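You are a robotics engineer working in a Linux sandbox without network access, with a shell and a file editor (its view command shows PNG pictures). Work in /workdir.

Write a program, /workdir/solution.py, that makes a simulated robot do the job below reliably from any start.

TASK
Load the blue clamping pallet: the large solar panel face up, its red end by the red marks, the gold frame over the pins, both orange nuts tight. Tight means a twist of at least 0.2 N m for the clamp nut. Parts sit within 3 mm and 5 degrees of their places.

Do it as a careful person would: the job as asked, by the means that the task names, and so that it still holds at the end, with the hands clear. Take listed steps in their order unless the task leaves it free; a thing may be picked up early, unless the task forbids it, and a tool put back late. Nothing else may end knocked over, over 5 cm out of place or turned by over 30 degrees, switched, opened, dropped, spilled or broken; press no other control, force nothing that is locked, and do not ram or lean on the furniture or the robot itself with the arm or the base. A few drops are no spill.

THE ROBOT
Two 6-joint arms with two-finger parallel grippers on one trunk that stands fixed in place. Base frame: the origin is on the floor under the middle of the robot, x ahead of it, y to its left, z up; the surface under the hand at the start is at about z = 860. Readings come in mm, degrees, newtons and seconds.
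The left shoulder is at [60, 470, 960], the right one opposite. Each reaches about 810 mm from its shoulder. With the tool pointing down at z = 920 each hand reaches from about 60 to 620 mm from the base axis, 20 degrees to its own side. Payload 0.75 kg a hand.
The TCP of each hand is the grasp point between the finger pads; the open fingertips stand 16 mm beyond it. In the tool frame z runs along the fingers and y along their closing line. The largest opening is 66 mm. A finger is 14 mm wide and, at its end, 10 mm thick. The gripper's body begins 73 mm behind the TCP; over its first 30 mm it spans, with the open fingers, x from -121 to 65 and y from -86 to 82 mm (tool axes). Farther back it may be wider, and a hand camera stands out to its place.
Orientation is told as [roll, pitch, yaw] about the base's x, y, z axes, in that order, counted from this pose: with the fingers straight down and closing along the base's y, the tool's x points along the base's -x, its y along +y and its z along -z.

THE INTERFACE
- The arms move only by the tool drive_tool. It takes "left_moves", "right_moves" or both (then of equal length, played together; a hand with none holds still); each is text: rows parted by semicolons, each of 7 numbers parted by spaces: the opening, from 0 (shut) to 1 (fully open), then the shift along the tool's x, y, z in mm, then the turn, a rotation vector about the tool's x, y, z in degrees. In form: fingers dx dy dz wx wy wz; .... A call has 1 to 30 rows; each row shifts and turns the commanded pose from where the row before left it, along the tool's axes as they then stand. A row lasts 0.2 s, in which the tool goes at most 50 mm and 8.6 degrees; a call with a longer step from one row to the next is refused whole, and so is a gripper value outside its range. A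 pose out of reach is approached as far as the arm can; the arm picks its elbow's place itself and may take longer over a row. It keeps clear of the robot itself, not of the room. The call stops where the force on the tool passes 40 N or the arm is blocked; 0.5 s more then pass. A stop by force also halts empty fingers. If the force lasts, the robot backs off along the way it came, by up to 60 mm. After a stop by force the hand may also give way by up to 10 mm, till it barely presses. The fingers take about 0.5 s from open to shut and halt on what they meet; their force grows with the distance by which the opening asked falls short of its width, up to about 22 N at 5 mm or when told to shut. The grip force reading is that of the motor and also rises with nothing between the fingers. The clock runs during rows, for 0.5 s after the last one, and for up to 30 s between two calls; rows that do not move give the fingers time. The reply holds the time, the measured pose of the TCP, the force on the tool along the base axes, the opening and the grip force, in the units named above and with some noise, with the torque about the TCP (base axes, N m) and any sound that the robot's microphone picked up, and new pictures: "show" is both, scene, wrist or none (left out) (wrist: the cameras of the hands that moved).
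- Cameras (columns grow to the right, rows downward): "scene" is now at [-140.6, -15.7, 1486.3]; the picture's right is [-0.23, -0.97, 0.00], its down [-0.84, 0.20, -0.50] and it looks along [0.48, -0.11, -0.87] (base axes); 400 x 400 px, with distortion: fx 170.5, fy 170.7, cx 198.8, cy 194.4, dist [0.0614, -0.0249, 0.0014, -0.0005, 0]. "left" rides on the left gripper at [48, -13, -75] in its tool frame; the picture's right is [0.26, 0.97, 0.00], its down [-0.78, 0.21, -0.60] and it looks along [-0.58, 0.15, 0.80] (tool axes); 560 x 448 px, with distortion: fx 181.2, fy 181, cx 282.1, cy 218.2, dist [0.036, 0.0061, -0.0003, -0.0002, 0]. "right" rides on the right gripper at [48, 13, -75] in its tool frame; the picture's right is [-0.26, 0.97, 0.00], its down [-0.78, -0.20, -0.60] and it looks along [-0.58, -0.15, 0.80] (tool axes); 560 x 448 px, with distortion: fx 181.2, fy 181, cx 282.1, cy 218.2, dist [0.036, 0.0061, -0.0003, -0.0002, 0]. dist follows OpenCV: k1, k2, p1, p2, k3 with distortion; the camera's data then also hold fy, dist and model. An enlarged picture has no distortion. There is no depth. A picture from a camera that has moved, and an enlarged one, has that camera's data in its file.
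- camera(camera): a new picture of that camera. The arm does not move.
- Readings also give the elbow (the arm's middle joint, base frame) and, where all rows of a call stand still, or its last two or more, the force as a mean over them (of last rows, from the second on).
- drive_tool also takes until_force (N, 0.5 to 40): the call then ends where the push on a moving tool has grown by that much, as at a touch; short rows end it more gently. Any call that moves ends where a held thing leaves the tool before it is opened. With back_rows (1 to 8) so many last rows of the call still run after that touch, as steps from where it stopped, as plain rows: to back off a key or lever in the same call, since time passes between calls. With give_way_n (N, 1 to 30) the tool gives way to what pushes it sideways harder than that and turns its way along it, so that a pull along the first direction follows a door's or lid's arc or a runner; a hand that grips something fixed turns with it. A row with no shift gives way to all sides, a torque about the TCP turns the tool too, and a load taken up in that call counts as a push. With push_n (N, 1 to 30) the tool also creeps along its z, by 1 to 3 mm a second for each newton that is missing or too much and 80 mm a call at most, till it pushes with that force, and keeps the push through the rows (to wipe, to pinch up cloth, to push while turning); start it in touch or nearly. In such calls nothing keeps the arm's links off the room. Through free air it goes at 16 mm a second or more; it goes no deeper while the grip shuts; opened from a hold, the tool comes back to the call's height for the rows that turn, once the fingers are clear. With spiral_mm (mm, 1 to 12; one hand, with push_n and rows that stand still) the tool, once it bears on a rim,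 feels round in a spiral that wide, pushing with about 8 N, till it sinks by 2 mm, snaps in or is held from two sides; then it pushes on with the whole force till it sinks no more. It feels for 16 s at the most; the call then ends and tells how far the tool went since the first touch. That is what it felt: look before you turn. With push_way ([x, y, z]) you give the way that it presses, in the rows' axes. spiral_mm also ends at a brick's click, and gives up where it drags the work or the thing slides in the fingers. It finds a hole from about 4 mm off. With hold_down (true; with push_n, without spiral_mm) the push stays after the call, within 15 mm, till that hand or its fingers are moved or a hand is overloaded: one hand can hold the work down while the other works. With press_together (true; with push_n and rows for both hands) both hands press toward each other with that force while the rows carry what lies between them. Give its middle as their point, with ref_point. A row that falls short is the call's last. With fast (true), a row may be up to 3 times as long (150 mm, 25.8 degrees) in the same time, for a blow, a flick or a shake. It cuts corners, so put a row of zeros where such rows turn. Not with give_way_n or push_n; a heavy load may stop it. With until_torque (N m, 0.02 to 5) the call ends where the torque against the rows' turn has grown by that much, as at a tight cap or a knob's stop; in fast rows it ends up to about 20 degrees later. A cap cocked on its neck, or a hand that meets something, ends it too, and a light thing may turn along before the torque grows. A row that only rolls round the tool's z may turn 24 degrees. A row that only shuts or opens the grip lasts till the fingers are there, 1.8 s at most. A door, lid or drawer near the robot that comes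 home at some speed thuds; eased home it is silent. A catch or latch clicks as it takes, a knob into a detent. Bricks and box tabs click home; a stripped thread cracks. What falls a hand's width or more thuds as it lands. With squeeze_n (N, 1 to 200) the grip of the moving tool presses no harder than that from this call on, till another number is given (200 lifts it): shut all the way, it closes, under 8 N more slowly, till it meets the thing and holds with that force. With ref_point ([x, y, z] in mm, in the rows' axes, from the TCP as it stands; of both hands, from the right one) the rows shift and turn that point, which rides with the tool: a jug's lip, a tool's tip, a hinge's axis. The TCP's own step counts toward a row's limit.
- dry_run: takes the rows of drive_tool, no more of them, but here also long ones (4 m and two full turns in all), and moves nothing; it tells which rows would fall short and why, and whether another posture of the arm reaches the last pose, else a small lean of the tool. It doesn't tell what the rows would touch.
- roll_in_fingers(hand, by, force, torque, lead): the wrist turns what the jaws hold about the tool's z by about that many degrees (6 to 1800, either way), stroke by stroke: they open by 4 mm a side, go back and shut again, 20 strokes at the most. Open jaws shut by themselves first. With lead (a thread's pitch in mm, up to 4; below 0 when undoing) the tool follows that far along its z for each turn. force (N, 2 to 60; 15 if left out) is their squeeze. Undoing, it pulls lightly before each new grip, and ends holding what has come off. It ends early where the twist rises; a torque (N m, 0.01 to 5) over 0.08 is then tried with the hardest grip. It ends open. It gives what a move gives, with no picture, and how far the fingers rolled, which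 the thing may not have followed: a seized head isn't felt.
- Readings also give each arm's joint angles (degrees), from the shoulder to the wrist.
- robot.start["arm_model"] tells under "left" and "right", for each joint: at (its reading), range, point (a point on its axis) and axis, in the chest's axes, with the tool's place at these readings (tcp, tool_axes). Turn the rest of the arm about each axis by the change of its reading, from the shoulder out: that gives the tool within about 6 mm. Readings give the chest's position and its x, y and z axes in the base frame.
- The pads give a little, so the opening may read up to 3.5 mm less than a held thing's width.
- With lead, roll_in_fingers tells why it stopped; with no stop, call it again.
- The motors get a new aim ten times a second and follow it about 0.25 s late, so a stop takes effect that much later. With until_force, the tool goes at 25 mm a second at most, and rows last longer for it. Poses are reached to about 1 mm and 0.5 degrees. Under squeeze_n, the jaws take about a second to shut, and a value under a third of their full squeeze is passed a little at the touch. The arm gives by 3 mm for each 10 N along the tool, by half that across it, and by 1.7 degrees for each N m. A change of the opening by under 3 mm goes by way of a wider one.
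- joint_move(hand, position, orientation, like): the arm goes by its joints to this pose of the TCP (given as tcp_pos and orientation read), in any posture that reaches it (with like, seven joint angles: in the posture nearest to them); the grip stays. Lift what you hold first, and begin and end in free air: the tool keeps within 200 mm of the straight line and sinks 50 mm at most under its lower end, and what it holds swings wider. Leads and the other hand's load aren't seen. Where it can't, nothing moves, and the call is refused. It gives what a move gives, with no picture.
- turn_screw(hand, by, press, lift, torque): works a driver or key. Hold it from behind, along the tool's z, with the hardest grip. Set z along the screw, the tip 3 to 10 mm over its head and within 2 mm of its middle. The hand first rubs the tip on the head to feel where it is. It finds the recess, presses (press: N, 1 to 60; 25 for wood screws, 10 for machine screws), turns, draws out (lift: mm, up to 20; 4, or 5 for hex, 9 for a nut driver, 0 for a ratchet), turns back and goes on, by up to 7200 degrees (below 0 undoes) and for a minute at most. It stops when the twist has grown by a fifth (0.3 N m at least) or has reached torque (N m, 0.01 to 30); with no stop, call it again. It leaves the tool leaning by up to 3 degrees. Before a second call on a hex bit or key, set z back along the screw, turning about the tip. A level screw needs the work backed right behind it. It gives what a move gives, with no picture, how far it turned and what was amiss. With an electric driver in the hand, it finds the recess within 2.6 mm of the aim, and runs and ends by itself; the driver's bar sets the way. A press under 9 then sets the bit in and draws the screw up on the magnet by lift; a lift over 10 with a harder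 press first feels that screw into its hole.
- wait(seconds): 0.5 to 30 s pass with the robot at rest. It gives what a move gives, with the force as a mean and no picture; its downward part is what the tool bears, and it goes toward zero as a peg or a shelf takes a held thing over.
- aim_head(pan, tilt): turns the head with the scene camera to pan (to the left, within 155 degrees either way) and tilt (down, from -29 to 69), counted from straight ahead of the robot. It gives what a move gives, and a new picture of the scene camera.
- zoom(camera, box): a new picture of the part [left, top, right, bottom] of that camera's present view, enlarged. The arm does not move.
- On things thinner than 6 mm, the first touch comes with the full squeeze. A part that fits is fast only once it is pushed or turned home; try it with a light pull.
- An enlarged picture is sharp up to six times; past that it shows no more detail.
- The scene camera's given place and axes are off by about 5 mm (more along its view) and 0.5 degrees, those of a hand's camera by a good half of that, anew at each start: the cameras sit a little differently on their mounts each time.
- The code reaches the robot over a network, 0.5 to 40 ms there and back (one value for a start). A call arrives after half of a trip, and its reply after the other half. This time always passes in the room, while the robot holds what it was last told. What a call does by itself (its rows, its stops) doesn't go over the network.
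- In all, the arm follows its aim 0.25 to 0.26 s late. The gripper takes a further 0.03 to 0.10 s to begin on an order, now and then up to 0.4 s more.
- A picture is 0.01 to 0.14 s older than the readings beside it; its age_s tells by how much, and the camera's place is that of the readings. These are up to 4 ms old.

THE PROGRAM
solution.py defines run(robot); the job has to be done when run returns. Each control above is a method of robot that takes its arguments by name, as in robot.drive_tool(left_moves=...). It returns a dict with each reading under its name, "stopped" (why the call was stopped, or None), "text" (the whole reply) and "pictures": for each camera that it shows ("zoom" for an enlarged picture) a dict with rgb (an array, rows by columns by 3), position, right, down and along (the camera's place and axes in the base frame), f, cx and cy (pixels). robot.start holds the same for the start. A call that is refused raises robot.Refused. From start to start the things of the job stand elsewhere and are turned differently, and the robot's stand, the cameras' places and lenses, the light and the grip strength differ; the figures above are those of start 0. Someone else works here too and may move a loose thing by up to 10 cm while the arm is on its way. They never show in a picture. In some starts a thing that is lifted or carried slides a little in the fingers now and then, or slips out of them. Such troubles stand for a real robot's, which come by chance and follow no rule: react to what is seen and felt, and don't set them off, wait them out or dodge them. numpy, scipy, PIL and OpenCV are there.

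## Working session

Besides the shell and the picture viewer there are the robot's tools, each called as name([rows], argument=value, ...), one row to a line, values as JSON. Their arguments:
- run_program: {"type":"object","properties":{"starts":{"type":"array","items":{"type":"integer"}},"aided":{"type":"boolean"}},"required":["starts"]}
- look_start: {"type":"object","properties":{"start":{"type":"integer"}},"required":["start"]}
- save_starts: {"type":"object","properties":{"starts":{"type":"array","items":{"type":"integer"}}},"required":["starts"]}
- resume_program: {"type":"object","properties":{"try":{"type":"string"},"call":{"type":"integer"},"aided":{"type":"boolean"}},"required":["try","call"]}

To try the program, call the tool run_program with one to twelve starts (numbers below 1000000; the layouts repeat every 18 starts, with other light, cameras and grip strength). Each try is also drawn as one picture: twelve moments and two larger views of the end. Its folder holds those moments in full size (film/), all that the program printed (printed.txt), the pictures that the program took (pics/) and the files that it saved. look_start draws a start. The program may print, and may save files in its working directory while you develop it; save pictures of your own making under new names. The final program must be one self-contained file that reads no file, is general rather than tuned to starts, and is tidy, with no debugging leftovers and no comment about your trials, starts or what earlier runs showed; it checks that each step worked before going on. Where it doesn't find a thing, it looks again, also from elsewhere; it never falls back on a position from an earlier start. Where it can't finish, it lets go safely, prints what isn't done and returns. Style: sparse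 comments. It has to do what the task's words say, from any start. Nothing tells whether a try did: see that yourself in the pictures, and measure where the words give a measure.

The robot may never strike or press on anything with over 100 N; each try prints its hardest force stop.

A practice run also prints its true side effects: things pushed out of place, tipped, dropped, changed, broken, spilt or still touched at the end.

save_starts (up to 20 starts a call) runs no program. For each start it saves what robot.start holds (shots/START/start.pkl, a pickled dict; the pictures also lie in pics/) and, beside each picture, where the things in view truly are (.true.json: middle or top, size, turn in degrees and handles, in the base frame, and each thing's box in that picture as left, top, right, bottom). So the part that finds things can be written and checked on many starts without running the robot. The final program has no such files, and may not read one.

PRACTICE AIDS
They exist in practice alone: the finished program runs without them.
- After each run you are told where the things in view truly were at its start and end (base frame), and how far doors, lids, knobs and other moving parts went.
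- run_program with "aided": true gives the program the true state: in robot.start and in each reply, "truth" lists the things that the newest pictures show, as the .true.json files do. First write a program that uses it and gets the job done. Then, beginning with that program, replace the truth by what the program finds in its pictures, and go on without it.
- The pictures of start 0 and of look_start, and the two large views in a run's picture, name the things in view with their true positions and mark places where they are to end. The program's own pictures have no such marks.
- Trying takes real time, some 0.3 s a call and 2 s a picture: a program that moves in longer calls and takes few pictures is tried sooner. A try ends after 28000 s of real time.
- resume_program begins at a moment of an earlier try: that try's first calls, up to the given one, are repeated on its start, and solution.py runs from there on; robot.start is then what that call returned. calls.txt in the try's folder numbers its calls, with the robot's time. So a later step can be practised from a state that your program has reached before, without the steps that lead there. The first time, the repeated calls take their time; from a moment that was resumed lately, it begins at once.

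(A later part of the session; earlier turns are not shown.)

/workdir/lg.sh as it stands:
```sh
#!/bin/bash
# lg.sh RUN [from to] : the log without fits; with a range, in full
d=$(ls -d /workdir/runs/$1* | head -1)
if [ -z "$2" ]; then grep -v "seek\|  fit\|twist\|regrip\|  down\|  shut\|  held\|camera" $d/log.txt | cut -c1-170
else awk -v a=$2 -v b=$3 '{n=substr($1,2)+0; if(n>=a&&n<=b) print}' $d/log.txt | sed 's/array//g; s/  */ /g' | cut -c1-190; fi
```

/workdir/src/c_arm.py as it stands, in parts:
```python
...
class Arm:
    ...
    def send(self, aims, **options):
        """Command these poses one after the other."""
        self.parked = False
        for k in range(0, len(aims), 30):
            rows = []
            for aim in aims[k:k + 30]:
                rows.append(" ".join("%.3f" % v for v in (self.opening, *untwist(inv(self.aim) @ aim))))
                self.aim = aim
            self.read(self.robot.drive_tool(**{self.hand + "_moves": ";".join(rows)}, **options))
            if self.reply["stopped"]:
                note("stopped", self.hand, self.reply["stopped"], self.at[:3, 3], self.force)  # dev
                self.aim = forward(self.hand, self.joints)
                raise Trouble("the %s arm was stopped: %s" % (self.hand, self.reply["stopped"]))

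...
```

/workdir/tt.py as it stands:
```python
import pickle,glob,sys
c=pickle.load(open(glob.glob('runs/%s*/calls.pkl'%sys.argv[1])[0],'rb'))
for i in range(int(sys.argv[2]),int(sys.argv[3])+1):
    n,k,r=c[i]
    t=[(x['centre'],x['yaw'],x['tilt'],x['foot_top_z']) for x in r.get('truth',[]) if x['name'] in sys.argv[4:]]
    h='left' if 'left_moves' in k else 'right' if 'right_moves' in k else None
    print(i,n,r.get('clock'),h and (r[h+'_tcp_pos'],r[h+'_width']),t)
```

```bash
cd /workdir && ./lg.sh 040_start5 | grep -v "nut at\|  off" | cut -c1-150 | head -64; echo; ./lg.sh 040_start31 | grep -v "nut at\|  off" | cut -c1-150 | head -22
```

```text
#10 front 231.0
#16 USE right [-0.    0.13 -0.31 -0.8  -1.09 -0.8 ] [0.31 0.46 0.79 0.19 0.41 0.48] [ 338.41   39.4     0.13 -114.12    0.3     0.01]
#20 TAKE panel right 187 [  0.     0.     1.22  15.69  -0.   179.32]
#41   stands 0.0
#62   SEATED panel [-0.44  0.39  1.01  0.09  0.25  0.06]
#69 USE left [-0.01  0.2   0.19  2.4  -1.33  0.74] [0.31 0.44 0.66 0.19 0.35 0.51] [ 340.9    43.65    0.22 -113.34    0.21   -0.43]
#69 TAKE frame left 19 [  0.    0.    1.5   0.    0.  180. ]
#115   SEATED frame [ 0.97  0.84  0.79 -0.29 -0.06 -0.04]
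#115 TAKE nut left 3 [ 0.  0.  5.  0.  0. 30.]
#190 TROUBLE the pallet is not where it was
#201 USE right [ 0.   -0.14  0.37 -0.79 -1.68 -0.87] [0.31 0.45 0.73 0.16 0.36 0.48] [288.75  20.22   0.37 -70.1    0.19   0.52]
#201 TAKE nut right 24 [   0.    0.    5.   -0.   -0. -120.]
#275 USE left [-0.   -0.15  0.61  2.25 -1.18  0.82] [0.32 0.4  0.6  0.14 0.28 0.5 ] [291.89  27.     0.42 -69.17   0.09   0.29]
#278 TAKE nut left 3 [ 0.  0.  5.  0.  0. 30.]
#405 USE right [-0.   -0.02  0.   -0.88 -1.1  -0.76] [0.32 0.45 0.73 0.15 0.35 0.48] [299.26  15.78  -0.26 -75.05  -0.14  -1.18]
#418   BRACE right 23.5 [-1.13  0.18  0.5   0.71  0.09  0.5 ] [-2.8 -2.2  1.1]
#419 TAKE nut left 24 [   0.    0.    5.   -0.   -0. -120.]
#449 TIGHT -0.0 0.0 0.05
#466 TIGHT 0.02 0.5 0.04
#483 TIGHT -0.01 0.0 0.03
#502 TIGHT 0.04 0.0 0.03
#520 TIGHT 0.16 1.2 0.03
#526 TROUBLE the nut is not where it was
#538 USE left [-0.   -0.15  0.61  2.25 -1.18  0.82] [0.32 0.4  0.61 0.15 0.29 0.5 ] [ 221.44   67.05   -4.43 -150.03  -14.23    1.28]
#541 TAKE nut left 0 [0. 0. 5. 0. 0. 0.]
#569 TROUBLE the pallet is not where it was
#569 LAY [286.   -10.36   0.    29.5   -0.    -0.  ]
#588 USE right [-0.    0.02 -0.   -0.89 -1.21 -0.77] [0.32 0.44 0.72 0.14 0.33 0.48] [ 297.64   39.65    0.23 -104.8     0.21    0.38]
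#591 TAKE nut right 0 [0. 0. 5. 0. 0. 0.]
#613 TROUBLE the pallet is not where it was
#613 LAY [276.   -90.36   0.    74.92   0.     0.  ]
#632 USE right [-0.   -0.04  0.1  -0.77 -1.34 -0.83] [0.32 0.37 0.55 0.13 0.27 0.48] [248.2  -34.67   0.09 -62.64  -0.31   0.46]
#636 TAKE nut right 3 [ 0.  0.  5.  0.  0. 30.]
#657 TROUBLE the pallet is not where it was
#657 LAY [366.   -50.36   0.   117.12   0.    -0.  ]
#658 stopped right stopped in row 5 (right hand): the held thing left the tool; the commanded pose is now the measured one [278.3  -87.21 930.17] [ 7.
#669 USE right [-0.   -0.04  0.1  -0.77 -1.34 -0.83] [0.33 0.37 0.56 0.14 0.28 0.48] [ 212.29 -100.16   -6.15  179.15  -15.92   -0.39]
#672 TAKE nut right 18 [  0.   0.   5.   0.   0. 180.]
#700 TROUBLE the pallet is not where it was
#700 LAY [ 276.   -200.36    0.    179.21    0.     -0.  ]
#718 USE right [-0.   -0.    0.1  -0.76 -1.24 -0.83] [0.33 0.32 0.4  0.14 0.22 0.49] [ 337.18 -204.35    0.2     1.59   -0.12    0.02]
#722 TAKE nut right 30 [  0.   0.   5.   0.   0. -60.]
#743 TROUBLE the pallet is not where it was
#743 LAY [ 376.   -100.36    0.   -178.89   -0.     -0.  ]
#761 USE right [ 0.01  0.83 -0.54 -0.36 -0.56 -0.98] [0.34 0.3  0.39 0.13 0.2  0.49] [ 376.7  -159.98    1.13   90.44   -2.28    0.1 ]
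#765 TAKE nut right 0 [0. 0. 5. 0. 0. 0.]
#798 TROUBLE the pallet is not where it was
#809 USE right [ 0.01  0.63 -0.48 -0.45 -0.78 -0.97] [0.34 0.3  0.39 0.13 0.19 0.49] [ 372.81 -162.99   -0.29   89.67    0.83    0.15]
#809 TAKE nut right 0 [0. 0. 5. 0. 0. 0.]
#837 USE left [-0.    0.31  0.05  2.21 -1.06  0.9 ] [0.32 0.29 0.52 0.14 0.24 0.5 ] [ 378.57 -155.2     0.24   89.96    0.16   -0.61]
#850   BRACE left 23.9 [1.84 1.09 0.27 0.05 0.39 0.39] [ 1.1 -0.5  1.6]
#851 TAKE nut right 9 [ 0.  0.  5.  0.  0. 90.]
#885 stopped right stopped in row 1 (right hand): the held thing left the tool; the commanded pose is now the measured one [ 375.71 -221.97  906.88] [
#885 TROUBLE the right arm was stopped: stopped in row 1 (right hand): the held thing left the tool; the commanded pose is now the measured one
#897 USE right [ 0.01  0.47 -0.41 -0.61 -1.02 -0.99] [0.34 0.3  0.39 0.13 0.19 0.49] [ 367.57 -147.55    0.11   83.88    1.06    0.17]
#901 USE left [-0.01  0.44 -0.13  2.12 -1.14  1.  ] [0.33 0.29 0.52 0.14 0.25 0.5 ] [ 372.56 -142.26    0.01   84.84   -0.     -0.76]
#914   BRACE left 24.2 [1.46 0.03 0.25 0.1  0.07 0.29] [ 3.3 -2.1  0.8]
#915 TAKE nut right 9 [ 0.  0.  5.  0.  0. 90.]
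#951 stopped right stopped in row 1 (right hand): the held thing left the tool; the commanded pose is now the measured one [ 362.81 -206.62  906.46] [
#951 TROUBLE the right arm was stopped: stopped in row 1 (right hand): the held thing left the tool; the commanded pose is now the measured one
#952 stopped right stopped in row 1 (right hand): the held thing left the tool; the commanded pose is now the measured one [ 363.08 -206.39  906.46] [
#963 USE right [ 0.01  0.47 -0.36 -0.74 -1.13 -1.  ] [0.35 0.3  0.4  0.13 0.18 0.49] [ 364.73 -131.45    0.29   78.23    0.6    -0.08]
#967 USE left [-0.01  0.5  -0.22  2.03 -1.2   1.06] [0.33 0.28 0.52 0.13 0.25 0.5 ] [ 368.54 -128.12    0.09   79.05   -0.19   -0.45]
#986   BRACE left 23.9 [ 0.83  0.7  -0.87  0.31 -0.13  0.12] [-0.6 -0.1 -0.8]

#13 front 237.0
#19 USE right [ 0.   -0.11  0.12  0.6  -1.1   0.35] [0.31 0.44 0.72 0.19 0.38 0.48] [375.7  -19.58   0.19 -39.46   0.1   -0.02]
#22 TAKE panel right 157 [0. 0. 0. 0. 0. 0.]
#44   stands 0.0
#63   SEATED panel [-0.18  0.09  1.47 -0.45  0.65  0.04]
#70 USE left [ 0.05  0.84 -1.15 -1.83 -2.5   3.71] [0.31 0.44 0.76 0.19 0.41 0.4 ] [380.38 -32.68   0.62 -39.13  -0.29  -0.19]
#70 TAKE frame left 14 [  0.     0.     2.72   0.   -10.     0.  ]
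#113   SEATED frame [-0.    0.06  0.93  0.09  0.09 -0.1 ]
#113 PLAN nut [13.16 62.93]
#113 SHIFT pallet left 1 [379.1  -31.83 -39.18] [362.    60.88  35.82]
#113 TAKE pallet left 1 [-35.     0.    13.22   0.   -10.     0.  ]
#146 TAKE nut left 21 [   0.    0.    5.   -0.   -0. -150.]
#259 TAKE nut left 21 [   0.    0.    5.   -0.   -0. -150.]
#270 TROUBLE the nut is not where it was
#286 TROUBLE the nut cannot be found
#298 TROUBLE the nut cannot be found
#310 TROUBLE the nut cannot be found
#322 TROUBLE the nut cannot be found
#334 TROUBLE the nut cannot be found
#346 TROUBLE the nut cannot be found
#358 TROUBLE the nut cannot be found
#370 TROUBLE the nut cannot be found
```

```bash
cd /workdir && ./lg.sh 040_start5 115 190 | grep -v "seek\|fit" | cut -c1-170; python3 tt.py 040_start5 165 190 "clamping pallet" | sed 's/drive_tool//' | cut -c1-130; ./lg.sh 040_start31 255 290 | cut -c1-150;  python3 tt.py 040_start31 255 272 "clamp nut" | sed 's/drive_tool//' | cut -c1-170
```

```text
#115 SEATED frame [ 0.97 0.84 0.79 -0.29 -0.06 -0.04]
#115 TAKE nut left 3 [ 0. 0. 5. 0. 0. 30.]
#133 down [ 0.82 -1.2 0.55 -0.13 -0.15 -0.06] [-0.1 -1.4 4.1]
#135 shut 23.4 [ 1.9 -2.8 2.4] [ 0.69 -1.89 1.98 -0.13 -0.15 -0.06]
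#138 held [-0.04 -0.15 3.82 0.16 0.12 30.06]
#141 off [ 3. 3.84 14.85 -0.52 -0.15 -0.13] [-5. 11.2 -1.4]
#145 off [ 0.05 0.11 13.25 0.1 0.18 0.16] [-9.8 16.5 -2.9]
#152 off [ 1.14 -0.3 1.42 0.19 -0.04 -0.11] [ 7.7 -15.2 2.3]
#158 off [ 1.48 0.79 -1.57 0.29 0.01 -0.28] [ 0.8 -0.5 10.7]
#165 nut at 60.22 -1.37 33.72 [ 340.44 41.82 0.02 -113.02 0.44 -0.45] ('true', [333.0, 38.0, 878.0], -113.0) (901.0, 28.0)
#169 regrip [ 0.1 -0.22 1.25 -0.11 -0.05 0.06]
#178 nut at 60.06 -0.89 31.61 [ 339.68 42.08 1.34 -113.35 0.43 -0.24] ('true', [332.0, 38.0, 878.0], -114.0) (900.0, 68.0)
#182 regrip [-0.34 -0.02 1.17 -0.02 0. 0.09]
#190 TROUBLE the pallet is not where it was
165 zoom None None [([333.0, 38.0, 878.0], -113.0, 0, [860.0, 896.0])]
166  155.1 ([307.2, -12.4, 913.1], 38.9) [([333.0, 38.0, 878.0], -113.0, 0, [860.0, 896.0])]
167  155.8 ([306.7, -15.7, 915.0], 38.9) [([333.0, 38.0, 878.0], -113.0, 0, [860.0, 896.0])]
168  156.6 ([306.7, -13.3, 912.6], 38.9) [([333.0, 38.0, 878.0], -113.0, 0, [860.0, 896.0])]
169  157.3 ([306.9, -13.9, 914.7], 38.9) [([333.0, 38.0, 878.0], -113.0, 0, [860.0, 896.0])]
170  158.4 ([307.9, -13.1, 912.1], 38.9) [([333.0, 38.0, 878.0], -113.0, 0, [860.0, 896.0])]
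171  159.7 ([308.1, -12.9, 912.0], 24.4) [([332.0, 38.0, 878.0], -113.0, 0, [860.0, 896.0])]
172  160.6 ([308.2, -13.1, 911.7], 24.4) [([332.0, 38.0, 878.0], -113.0, 0, [860.0, 896.0])]
173  164.3 ([307.0, -14.1, 910.3], 24.4) [([332.0, 38.0, 878.0], -113.0, 0, [860.0, 896.0])]
174  165.0 ([307.1, -14.1, 910.2], 24.4) [([332.0, 38.0, 878.0], -113.0, 0, [860.0, 896.0])]
175  167.2 ([307.9, -14.0, 907.4], 38.3) [([332.0, 38.0, 878.0], -113.0, 0, [860.0, 896.0])]
176  171.0 ([309.1, -13.1, 909.2], 38.3) [([332.0, 38.0, 878.0], -114.0, 0, [860.0, 896.0])]
177 zoom None None [([332.0, 38.0, 878.0], -114.0, 0, [860.0, 896.0])]
178 zoom None None [([332.0, 38.0, 878.0], -114.0, 0, [860.0, 896.0])]
179  173.6 ([306.6, -11.9, 908.1], 38.3) [([332.0, 38.0, 878.0], -114.0, 0, [860.0, 896.0])]
180  174.7 ([307.5, -11.8, 911.9], 38.3) [([332.0, 38.0, 878.0], -114.0, 0, [860.0, 896.0])]
181  175.4 ([307.8, -12.3, 912.1], 38.3) [([332.0, 38.0, 878.0], -114.0, 0, [860.0, 896.0])]
182  176.1 ([307.1, -14.4, 914.1], 38.3) [([332.0, 38.0, 878.0], -114.0, 0, [860.0, 896.0])]
183  177.2 ([307.2, -12.1, 910.0], 38.3) [([332.0, 38.0, 878.0], -114.0, 0, [860.0, 896.0])]
184  178.6 ([306.8, -11.7, 910.5], 24.0) [([332.0, 39.0, 878.0], -114.0, 0, [860.0, 896.0])]
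185  179.5 ([307.2, -12.2, 909.7], 24.0) [([332.0, 38.0, 878.0], -114.0, 0, [860.0, 896.0])]
186  183.2 ([306.1, -12.4, 907.5], 23.7) [([332.0, 39.0, 878.0], -114.0, 0, [860.0, 896.0])]
187  183.9 ([306.1, -12.3, 907.5], 23.7) [([332.0, 39.0, 878.0], -114.0, 0, [860.0, 896.0])]
188  185.0 ([305.9, -13.4, 906.9], 37.9) [([332.0, 39.0, 878.0], -114.0, 0, [860.0, 896.0])]
189  188.7 ([307.2, -11.9, 906.1], 37.8) [([283.0, 21.0, 878.0], -70.0, 0, [860.0, 896.0])]
190 zoom None None [([283.0, 21.0, 878.0], -70.0, 0, [860.0, 896.0])]
#257 fit pallet 56 280 0.83 [361.03 62.05 -0.8 36.44 -0.09 0.15] [0.21 0.16 0.28 0.23 0.22 0.07]
#258 seek nut [(0.73, ([412.37, 94.61, 29.63, 0. ]))]
#258 fit nut 57 116 0.81 [409.44 98.26 28.9 36.44 -0.08 0.16] [0.07 0.18 0.27 0.2 0.2 0.2 ]
#258 nut at 60.45 0.28 29.72 [361.03 62.05 -0.8 36.44 -0.09 0.15] ('true', [353.0, 69.0, 878.0], 37.0) (897.0, -13.0)
#259 TAKE nut left 21 [ 0. 0. 5. -0. -0. -150.]
#262 seek nut [(0.89, ([458.15, 249.92, -0.16, 0. ]))]
#262 fit nut 58 116 0.81 [457.04 250.15 0.04 -0. 0.09 0.04] [0.15 0.2 0.56 0.2 0.2 0.2 ]
#270 fit nut 59 0 0.0 [457.04 250.15 0.04 -0. 0.09 0.04] [15. 15. 4. 0.2 0.2 0.2]
#270 TROUBLE the nut is not where it was
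#278 seek pallet [(0.59, ([353., 68., 0., 35.])), (0.03, ([ 397., 100., 0., -145.])), (0.01, ([267., 0., 0., 40.]))]
#278 fit pallet 59 800 0.88 [355.28 70.1 0.65 36.9 -0.01 0.25] [0.66 0.35 0.83 0.26 0.26 0.15]
#278 seek nut [(0.0, ([337., 24., 0., 0.])), (0.0, ([337., 56., 0., 0.])), (0.0, ([361., 54., 0., 0.]))]
#278 seek nut [(0.14, ([389.28, 98.1 , 15. , 0. ])), (0.0, ([413.28, 110.1 , 15. , 0. ])), (0.13, ([377.28, 96.1 , 30. , 0. ])), (0.0, ([409.28, 108.1
#278 fit nut 59 0 0.0 [389.28 98.1 15. 0. 0. 0. ] [15. 15. 4. 0.2 0.2 0.2]
#278 fit nut 59 163 0.74 [405.55 106.54 29.85 36.9 0.01 0.26] [1.55 0.74 1.82 0.2 0.2 0.2 ]
#278 seek board [(0.64, ([ 397., -236., 0., -85.])), (0.28, ([499., 168., 0., 90.])), (0.26, ([499., 0., 0., 90.]))]
#278 fit board 59 361 0.82 [ 395.96 -234.68 1.04 -84.93 -1.39 -0.14] [0.42 0.74 0.96 0.32 0.36 0.31]
#282 seek pallet [(0.62, ([353., 68., 0., 35.])), (0.04, ([ 397., 100., 0., -145.])), (0.01, ([263., 2., 0., 35.]))]
#282 fit pallet 59 791 0.88 [355.39 69.28 0.44 36.91 0.11 0.29] [0.67 0.34 0.83 0.26 0.24 0.14]
#282 seek nut [(0.0, ([327., 72., 0., 0.])), (0.0, ([287., 32., 0., 0.])), (0.0, ([345., 26., 0., 0.]))]
#282 seek nut [(0.13, ([389.39, 97.28, 15. , 0. ])), (0.0, ([411.39, 111.28, 15. , 0. ])), (0.12, ([375.39, 95.28, 30. , 0. ])), (0.0, ([405.39, 105.2
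#282 fit nut 59 0 0.0 [389.39 97.28 15. 0. 0. 0. ] [15. 15. 4. 0.2 0.2 0.2]
#282 fit nut 59 185 0.8 [405.75 105.75 29.4 36.91 0.13 0.29] [1.61 0.71 1.8 0.2 0.2 0.2 ]
#282 seek board [(0.65, ([ 399., -236., 0., -85.])), (0.26, ([ 375., -286., 0., -85.])), (0.25, ([511., 166., 0., -95.]))]
#282 fit board 59 189 0.54 [ 406.95 -235.35 0.02 -89.62 0.04 -0.05] [0.89 1.03 1. 0.49 0.5 0.55]
#286 seek pallet [(0.6, ([353., 70., 0., 35.])), (0.04, ([ 397., 102., 0., -145.])), (0.01, ([263., 4., 0., 35.]))]
#286 fit pallet 59 909 0.9 [354.74 70.76 0.79 36.86 -0.06 0.29] [0.62 0.35 0.83 0.25 0.25 0.15]
#286 seek nut [(0.0, ([303., 68., 0., 0.])), (0.0, ([271., 554., 0., 0.])), (0.0, ([303., 36., 0., 0.]))]
#286 seek nut [(0.05, ([388.74, 100.76, 15. , 0. ])), (0.0, ([420.74, 106.76, 15. , 0. ])), (0.04, ([376.74, 98.76, 30. , 0. ])), (0.0, ([400.74, 110.
#286 fit nut 59 165 0.71 [405.15 107.25 29.94 36.86 -0.05 0.3 ] [1.48 0.78 1.83 0.2 0.2 0.2 ]
#286 seek board [(0.69, ([ 397., -236., 0., -85.])), (0.27, ([ 393., -186., 0., 90.])), (0.27, ([ 405., -286., 0., -80.]))]
#286 fit board 59 323 0.79 [ 395.11 -234.38 0.51 -84.77 -0.59 0.11] [0.45 0.75 0.98 0.43 0.39 0.3 ]
#286 TROUBLE the nut cannot be found
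#290 seek pallet [(0.6, ([353., 68., 0., 35.])), (0.03, ([ 397., 100., 0., -145.])), (0.01, ([267., 0., 0., 40.]))]
#290 fit pallet 59 833 0.89 [355.26 70.18 0.57 36.91 0. 0.23] [0.64 0.34 0.83 0.26 0.25 0.14]
#290 seek nut [(0.0, ([261., 550., 0., 0.])), (0.0, ([289., 46., 0., 0.])), (0.0, ([311., 2., 0., 0.]))]
#290 seek nut [(0.08, ([389.26, 98.18, 15. , 0. ])), (0.0, ([419.26, 106.18, 15. , 0. ])), (0.07, ([377.26, 96.18, 30. , 0. ])), (0.0, ([407.26, 108.1
#290 fit nut 59 0 0.0 [389.26 98.18 15. 0. 0. 0. ] [15. 15. 4. 0.2 0.2 0.2]
#290 fit nut 59 182 0.81 [405.72 106.62 29.66 36.91 0.02 0.24] [1.53 0.73 1.81 0.2 0.2 0.2 ]
#290 seek board [(0.65, ([ 399., -236., 0., -85.])), (0.27, ([499., 170., 0., 90.])), (0.27, ([499., -44., 0., 90.]))]
#290 fit board 59 233 0.53 [ 403.13 -234.37 0.56 -84.82 -0.1 0.64] [0.42 1.13 0.97 0.47 0.4 0.38]
255  258.1 ([405.9, 109.9, 909.9], 38.0) [([401.0, 105.0, 897.0], 24.0, 0, [890.0, 904.0]), ([446.0, 257.0, 867.0], -7.0, 0, [860.0, 874.0])]
256  261.8 ([405.5, 111.2, 909.2], 38.0) [([401.0, 105.0, 897.0], 24.0, 0, [890.0, 904.0]), ([446.0, 257.0, 867.0], -7.0, 0, [860.0, 874.0])]
257 zoom None None [([401.0, 105.0, 897.0], 24.0, 0, [890.0, 904.0]), ([446.0, 257.0, 867.0], -7.0, 0, [860.0, 874.0])]
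258 zoom None None [([401.0, 105.0, 897.0], 24.0, 0, [890.0, 904.0]), ([446.0, 257.0, 867.0], -7.0, 0, [860.0, 874.0])]
259  263.4 ([403.4, 112.8, 925.8], 38.0) [([401.0, 105.0, 897.0], 24.0, 0, [890.0, 904.0]), ([446.0, 257.0, 867.0], -7.0, 0, [860.0, 874.0])]
260  269.9 ([431.7, 232.6, 926.1], 38.0) [([401.0, 105.0, 897.0], 24.0, 0, [890.0, 904.0]), ([446.0, 257.0, 867.0], -7.0, 0, [860.0, 874.0])]
261  272.2 ([439.9, 269.6, 926.7], 38.0) [([401.0, 105.0, 897.0], 24.0, 0, [890.0, 904.0]), ([446.0, 257.0, 867.0], -7.0, 0, [860.0, 874.0])]
262 zoom None None [([401.0, 105.0, 897.0], 24.0, 0, [890.0, 904.0]), ([446.0, 257.0, 867.0], -7.0, 0, [860.0, 874.0])]
263  273.2 ([448.5, 262.3, 929.3], 38.0) [([401.0, 105.0, 897.0], 24.0, 0, [890.0, 904.0]), ([446.0, 257.0, 867.0], -7.0, 0, [860.0, 874.0])]
264  273.9 ([447.6, 261.9, 922.8], 38.0) [([401.0, 105.0, 897.0], 24.0, 0, [890.0, 904.0]), ([446.0, 257.0, 867.0], -7.0, 0, [860.0, 874.0])]
265  274.7 ([450.0, 260.5, 917.4], 38.0) [([401.0, 105.0, 897.0], 24.0, 0, [890.0, 904.0]), ([446.0, 257.0, 867.0], -7.0, 0, [860.0, 874.0])]
266  275.5 ([447.7, 260.2, 916.2], 38.0) [([401.0, 105.0, 897.0], 24.0, 0, [890.0, 904.0]), ([446.0, 257.0, 867.0], -7.0, 0, [860.0, 874.0])]
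267  276.2 ([447.9, 261.5, 913.7], 38.0) [([401.0, 105.0, 897.0], 24.0, 0, [890.0, 904.0]), ([446.0, 257.0, 867.0], -7.0, 0, [860.0, 874.0])]
268  276.9 ([449.5, 261.9, 912.7], 38.0) [([401.0, 105.0, 897.0], 24.0, 0, [890.0, 904.0]), ([467.0, 263.0, 867.0], -7.0, 1, [860.0, 875.0])]
269  277.6 ([447.6, 260.8, 908.9], 38.0) [([401.0, 105.0, 897.0], 24.0, 0, [890.0, 904.0]), ([533.0, 282.0, 867.0], -11.0, 0, [860.0, 874.0])]
270 zoom None None [([401.0, 105.0, 897.0], 24.0, 0, [890.0, 904.0]), ([533.0, 282.0, 867.0], -11.0, 0, [860.0, 874.0])]
271  278.4 ([447.3, 260.8, 908.7], 38.0) [([401.0, 105.0, 897.0], 24.0, 0, [890.0, 904.0]), ([533.0, 282.0, 867.0], -11.0, 0, [860.0, 874.0])]
272  279.7 ([447.5, 260.7, 908.5], 46.9) [([401.0, 105.0, 897.0], 24.0, 0, [890.0, 904.0]), ([533.0, 282.0, 867.0], -11.0, 0, [860.0, 874.0])]
```

```bash
cd /workdir && python3 tt.py 040_start5 416 526 "clamping pallet" | sed 's/drive_tool//' | awk 'NR%6==0 || NR>88' | cut -c1-130; ./lg.sh 040_start5 503 526 | cut -c1-120
```

```text
421 zoom None None [([292.0, 18.0, 878.0], -74.0, 0, [860.0, 896.0])]
427 zoom None None [([292.0, 18.0, 878.0], -74.0, 0, [860.0, 896.0])]
433  451.1 ([273.7, 80.5, 913.1], 38.1) [([292.0, 18.0, 878.0], -74.0, 0, [860.0, 896.0])]
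439  458.7 ([274.6, 82.3, 912.5], 38.1) [([292.0, 19.0, 878.0], -75.0, 0, [860.0, 896.0])]
445  463.1 ([275.2, 81.3, 911.4], 24.1) [([292.0, 20.0, 878.0], -75.0, 0, [860.0, 896.0])]
451  468.0 ([275.0, 81.0, 911.2], 38.3) [([291.0, 21.0, 878.0], -74.0, 0, [860.0, 896.0])]
457  472.6 ([273.1, 84.9, 909.6], 38.3) [([291.0, 21.0, 878.0], -74.0, 0, [860.0, 896.0])]
463  478.8 ([275.0, 83.5, 912.3], 23.3) [([291.0, 22.0, 878.0], -75.0, 0, [860.0, 896.0])]
469  484.8 ([274.5, 86.3, 910.8], 37.9) [([290.0, 23.0, 878.0], -75.0, 0, [860.0, 896.0])]
475  488.6 ([273.1, 86.5, 910.7], 37.9) [([290.0, 23.0, 878.0], -75.0, 0, [860.0, 896.0])]
481  493.9 ([273.1, 86.6, 910.1], 24.0) [([288.0, 25.0, 878.0], -75.0, 0, [860.0, 896.0])]
487  499.7 ([272.8, 86.8, 910.4], 37.7) [([288.0, 26.0, 878.0], -75.0, 0, [860.0, 896.0])]
493  503.4 ([269.3, 89.1, 911.9], 37.7) [([288.0, 26.0, 878.0], -75.0, 0, [860.0, 896.0])]
499  508.2 ([270.2, 90.5, 910.5], 23.9) [([286.0, 27.0, 878.0], -74.0, 0, [860.0, 896.0])]
504  512.4 ([269.9, 90.6, 910.1], 38.1) [([285.0, 29.0, 878.0], -75.0, 0, [860.0, 896.0])]
505  514.1 ([270.1, 92.3, 909.9], 38.1) [([285.0, 29.0, 878.0], -75.0, 0, [860.0, 896.0])]
506  514.8 ([269.7, 92.2, 909.8], 38.1) [([285.0, 29.0, 878.0], -75.0, 0, [860.0, 896.0])]
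507  515.5 ([270.6, 92.8, 909.8], 38.1) [([285.0, 29.0, 878.0], -75.0, 0, [860.0, 896.0])]
508 zoom None None [([285.0, 29.0, 878.0], -75.0, 0, [860.0, 896.0])]
509  516.3 ([269.0, 95.0, 908.0], 38.1) [([285.0, 29.0, 878.0], -75.0, 0, [860.0, 896.0])]
510  517.0 ([266.5, 91.6, 911.9], 38.1) [([285.0, 29.0, 878.0], -75.0, 0, [860.0, 896.0])]
511  517.7 ([266.7, 90.4, 912.2], 38.1) [([285.0, 29.0, 878.0], -75.0, 0, [860.0, 896.0])]
512  518.4 ([267.4, 92.2, 913.4], 38.1) [([285.0, 29.0, 878.0], -75.0, 0, [860.0, 896.0])]
513  519.1 ([267.3, 93.9, 911.2], 38.1) [([285.0, 29.0, 878.0], -75.0, 0, [860.0, 896.0])]
514  520.4 ([268.3, 94.3, 911.3], 24.5) [([285.0, 29.0, 878.0], -74.0, 0, [860.0, 896.0])]
515  521.1 ([267.8, 94.1, 910.8], 24.5) [([284.0, 29.0, 878.0], -75.0, 0, [860.0, 896.0])]
516  521.8 ([267.9, 94.4, 909.9], 23.8) [([280.0, 29.0, 878.0], -78.0, 0, [860.0, 896.0])]
517  522.5 ([267.4, 94.8, 909.9], 23.8) [([258.0, 29.0, 878.0], -97.0, 0, [860.0, 896.0])]
518  523.3 ([267.6, 94.5, 909.9], 23.3) [([238.0, 36.0, 878.0], -116.0, 0, [860.0, 896.0])]
519  524.0 ([267.7, 94.4, 910.9], 23.3) [([221.0, 49.0, 878.0], -135.0, 0, [860.0, 896.0])]
520  524.7 ([267.4, 93.9, 910.7], 23.3) [([211.0, 61.0, 878.0], -150.0, 0, [860.0, 896.0])]
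521  525.4 ([267.4, 93.9, 910.7], 23.3) [([211.0, 62.0, 878.0], -150.0, 0, [860.0, 896.0])]
522  526.9 ([267.4, 94.2, 910.8], 37.6) [([209.0, 62.0, 876.0], -150.0, 6, [849.0, 903.0])]
523  528.6 ([266.0, 94.9, 909.4], 37.8) [([211.0, 63.0, 876.0], -151.0, 8, [845.0, 906.0])]
524  529.4 ([265.7, 94.6, 909.6], 37.9) [([211.0, 63.0, 875.0], -150.0, 10, [842.0, 908.0])]
525  530.1 ([265.8, 94.6, 909.8], 38.0) [([211.0, 63.0, 875.0], -150.0, 10, [842.0, 908.0])]
526 zoom None None [([211.0, 63.0, 875.0], -150.0, 10, [842.0, 908.0])]
#508 seek nut [(0.77, ([275.29, 91.34, 27.53, 0. ]))]
#508 fit nut 102 75 0.55 [274.73 94.21 27.17 0. -0.16 -0.13] [0.1 0.15 0.23 0.2 0.2 0.2 ]
#512 regrip [ 0.56 -0.59 0.09 -0.1 -0. 0.02]
#515 twist -142 T 0.11 e 1.5 w 24.5 tip 4.5 (897.0, -75.0) (896.0, 8.0)
#516 twist -122 T 0.04 e 1.3 w 23.8 tip 4.5 (897.0, -75.0) (896.0, 4.0)
#517 twist -102 T 0.11 e 1.2 w 23.8 tip 4.5 (897.0, -75.0) (896.0, 3.0)
#518 twist -82 T 0.17 e 1.2 w 23.3 tip 4.5 (897.0, -75.0) (896.0, 2.0)
#519 twist -62 T 0.16 e 1.5 w 23.3 tip 5.2 (897.0, -75.0) (896.0, 2.0)
#520 twist -47 T 0.16 e 1.3 w 23.3 tip 5.2 (896.0, -75.0) (896.0, 2.0)
#520 TIGHT 0.16 1.2 0.03
#526 seek nut [(0.57, ([270.73, 90.21, 27.17, 0. ]))]
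#526 fit nut 103 20 0.14 [272.46 90.5 26.12 -0. -0.16 -0.13] [0.25 0.62 0.83 0.2 0.2 0.2 ]
#526 TROUBLE the nut is not where it was
```

```bash
cd /workdir && grep -n "fit pallet\|fit nut" runs/040_start5/log.txt | awk '{n=substr($1,index($1,"#")+1)+0; if(n>=405&&n<=440) print}' | cut -c1-140
```

```text
224:#405   fit pallet 91 524 0.98 [299.17  16.55  -0.26 -74.99  -0.16  -1.38] [0.08 0.13 0.17 0.21 0.19 0.08]
227:#407   fit pallet 92 431 0.69 [297.31  16.88  -0.33 -74.43   0.31  -0.02] [0.24 0.06 0.12 0.15 0.11 0.08]
228:#413   fit pallet 93 281 0.54 [297.68  16.32  -0.1  -74.7   -0.35   0.31] [0.21 0.09 0.11 0.13 0.1  0.11]
232:#421   fit nut 94 133 0.92 [281.56  81.99  29.61 -73.88  -0.19   0.14] [0.09 0.17 0.36 0.2  0.2  0.2 ]
233:#422   fit nut 95 136 0.94 [281.47  82.38  29.44 -73.88  -0.19   0.14] [0.08 0.16 0.34 0.2  0.2  0.2 ]
234:#427   fit nut 96 125 0.87 [281.5   81.94  29.35 -73.88  -0.19   0.14] [0.08 0.15 0.27 0.2  0.2  0.2 ]
238:#435   fit nut 97 93 0.92 [282.37  83.7   29.54   0.    -0.18  -0.15] [0.16 0.09 0.26 0.2  0.2  0.2 ]
```

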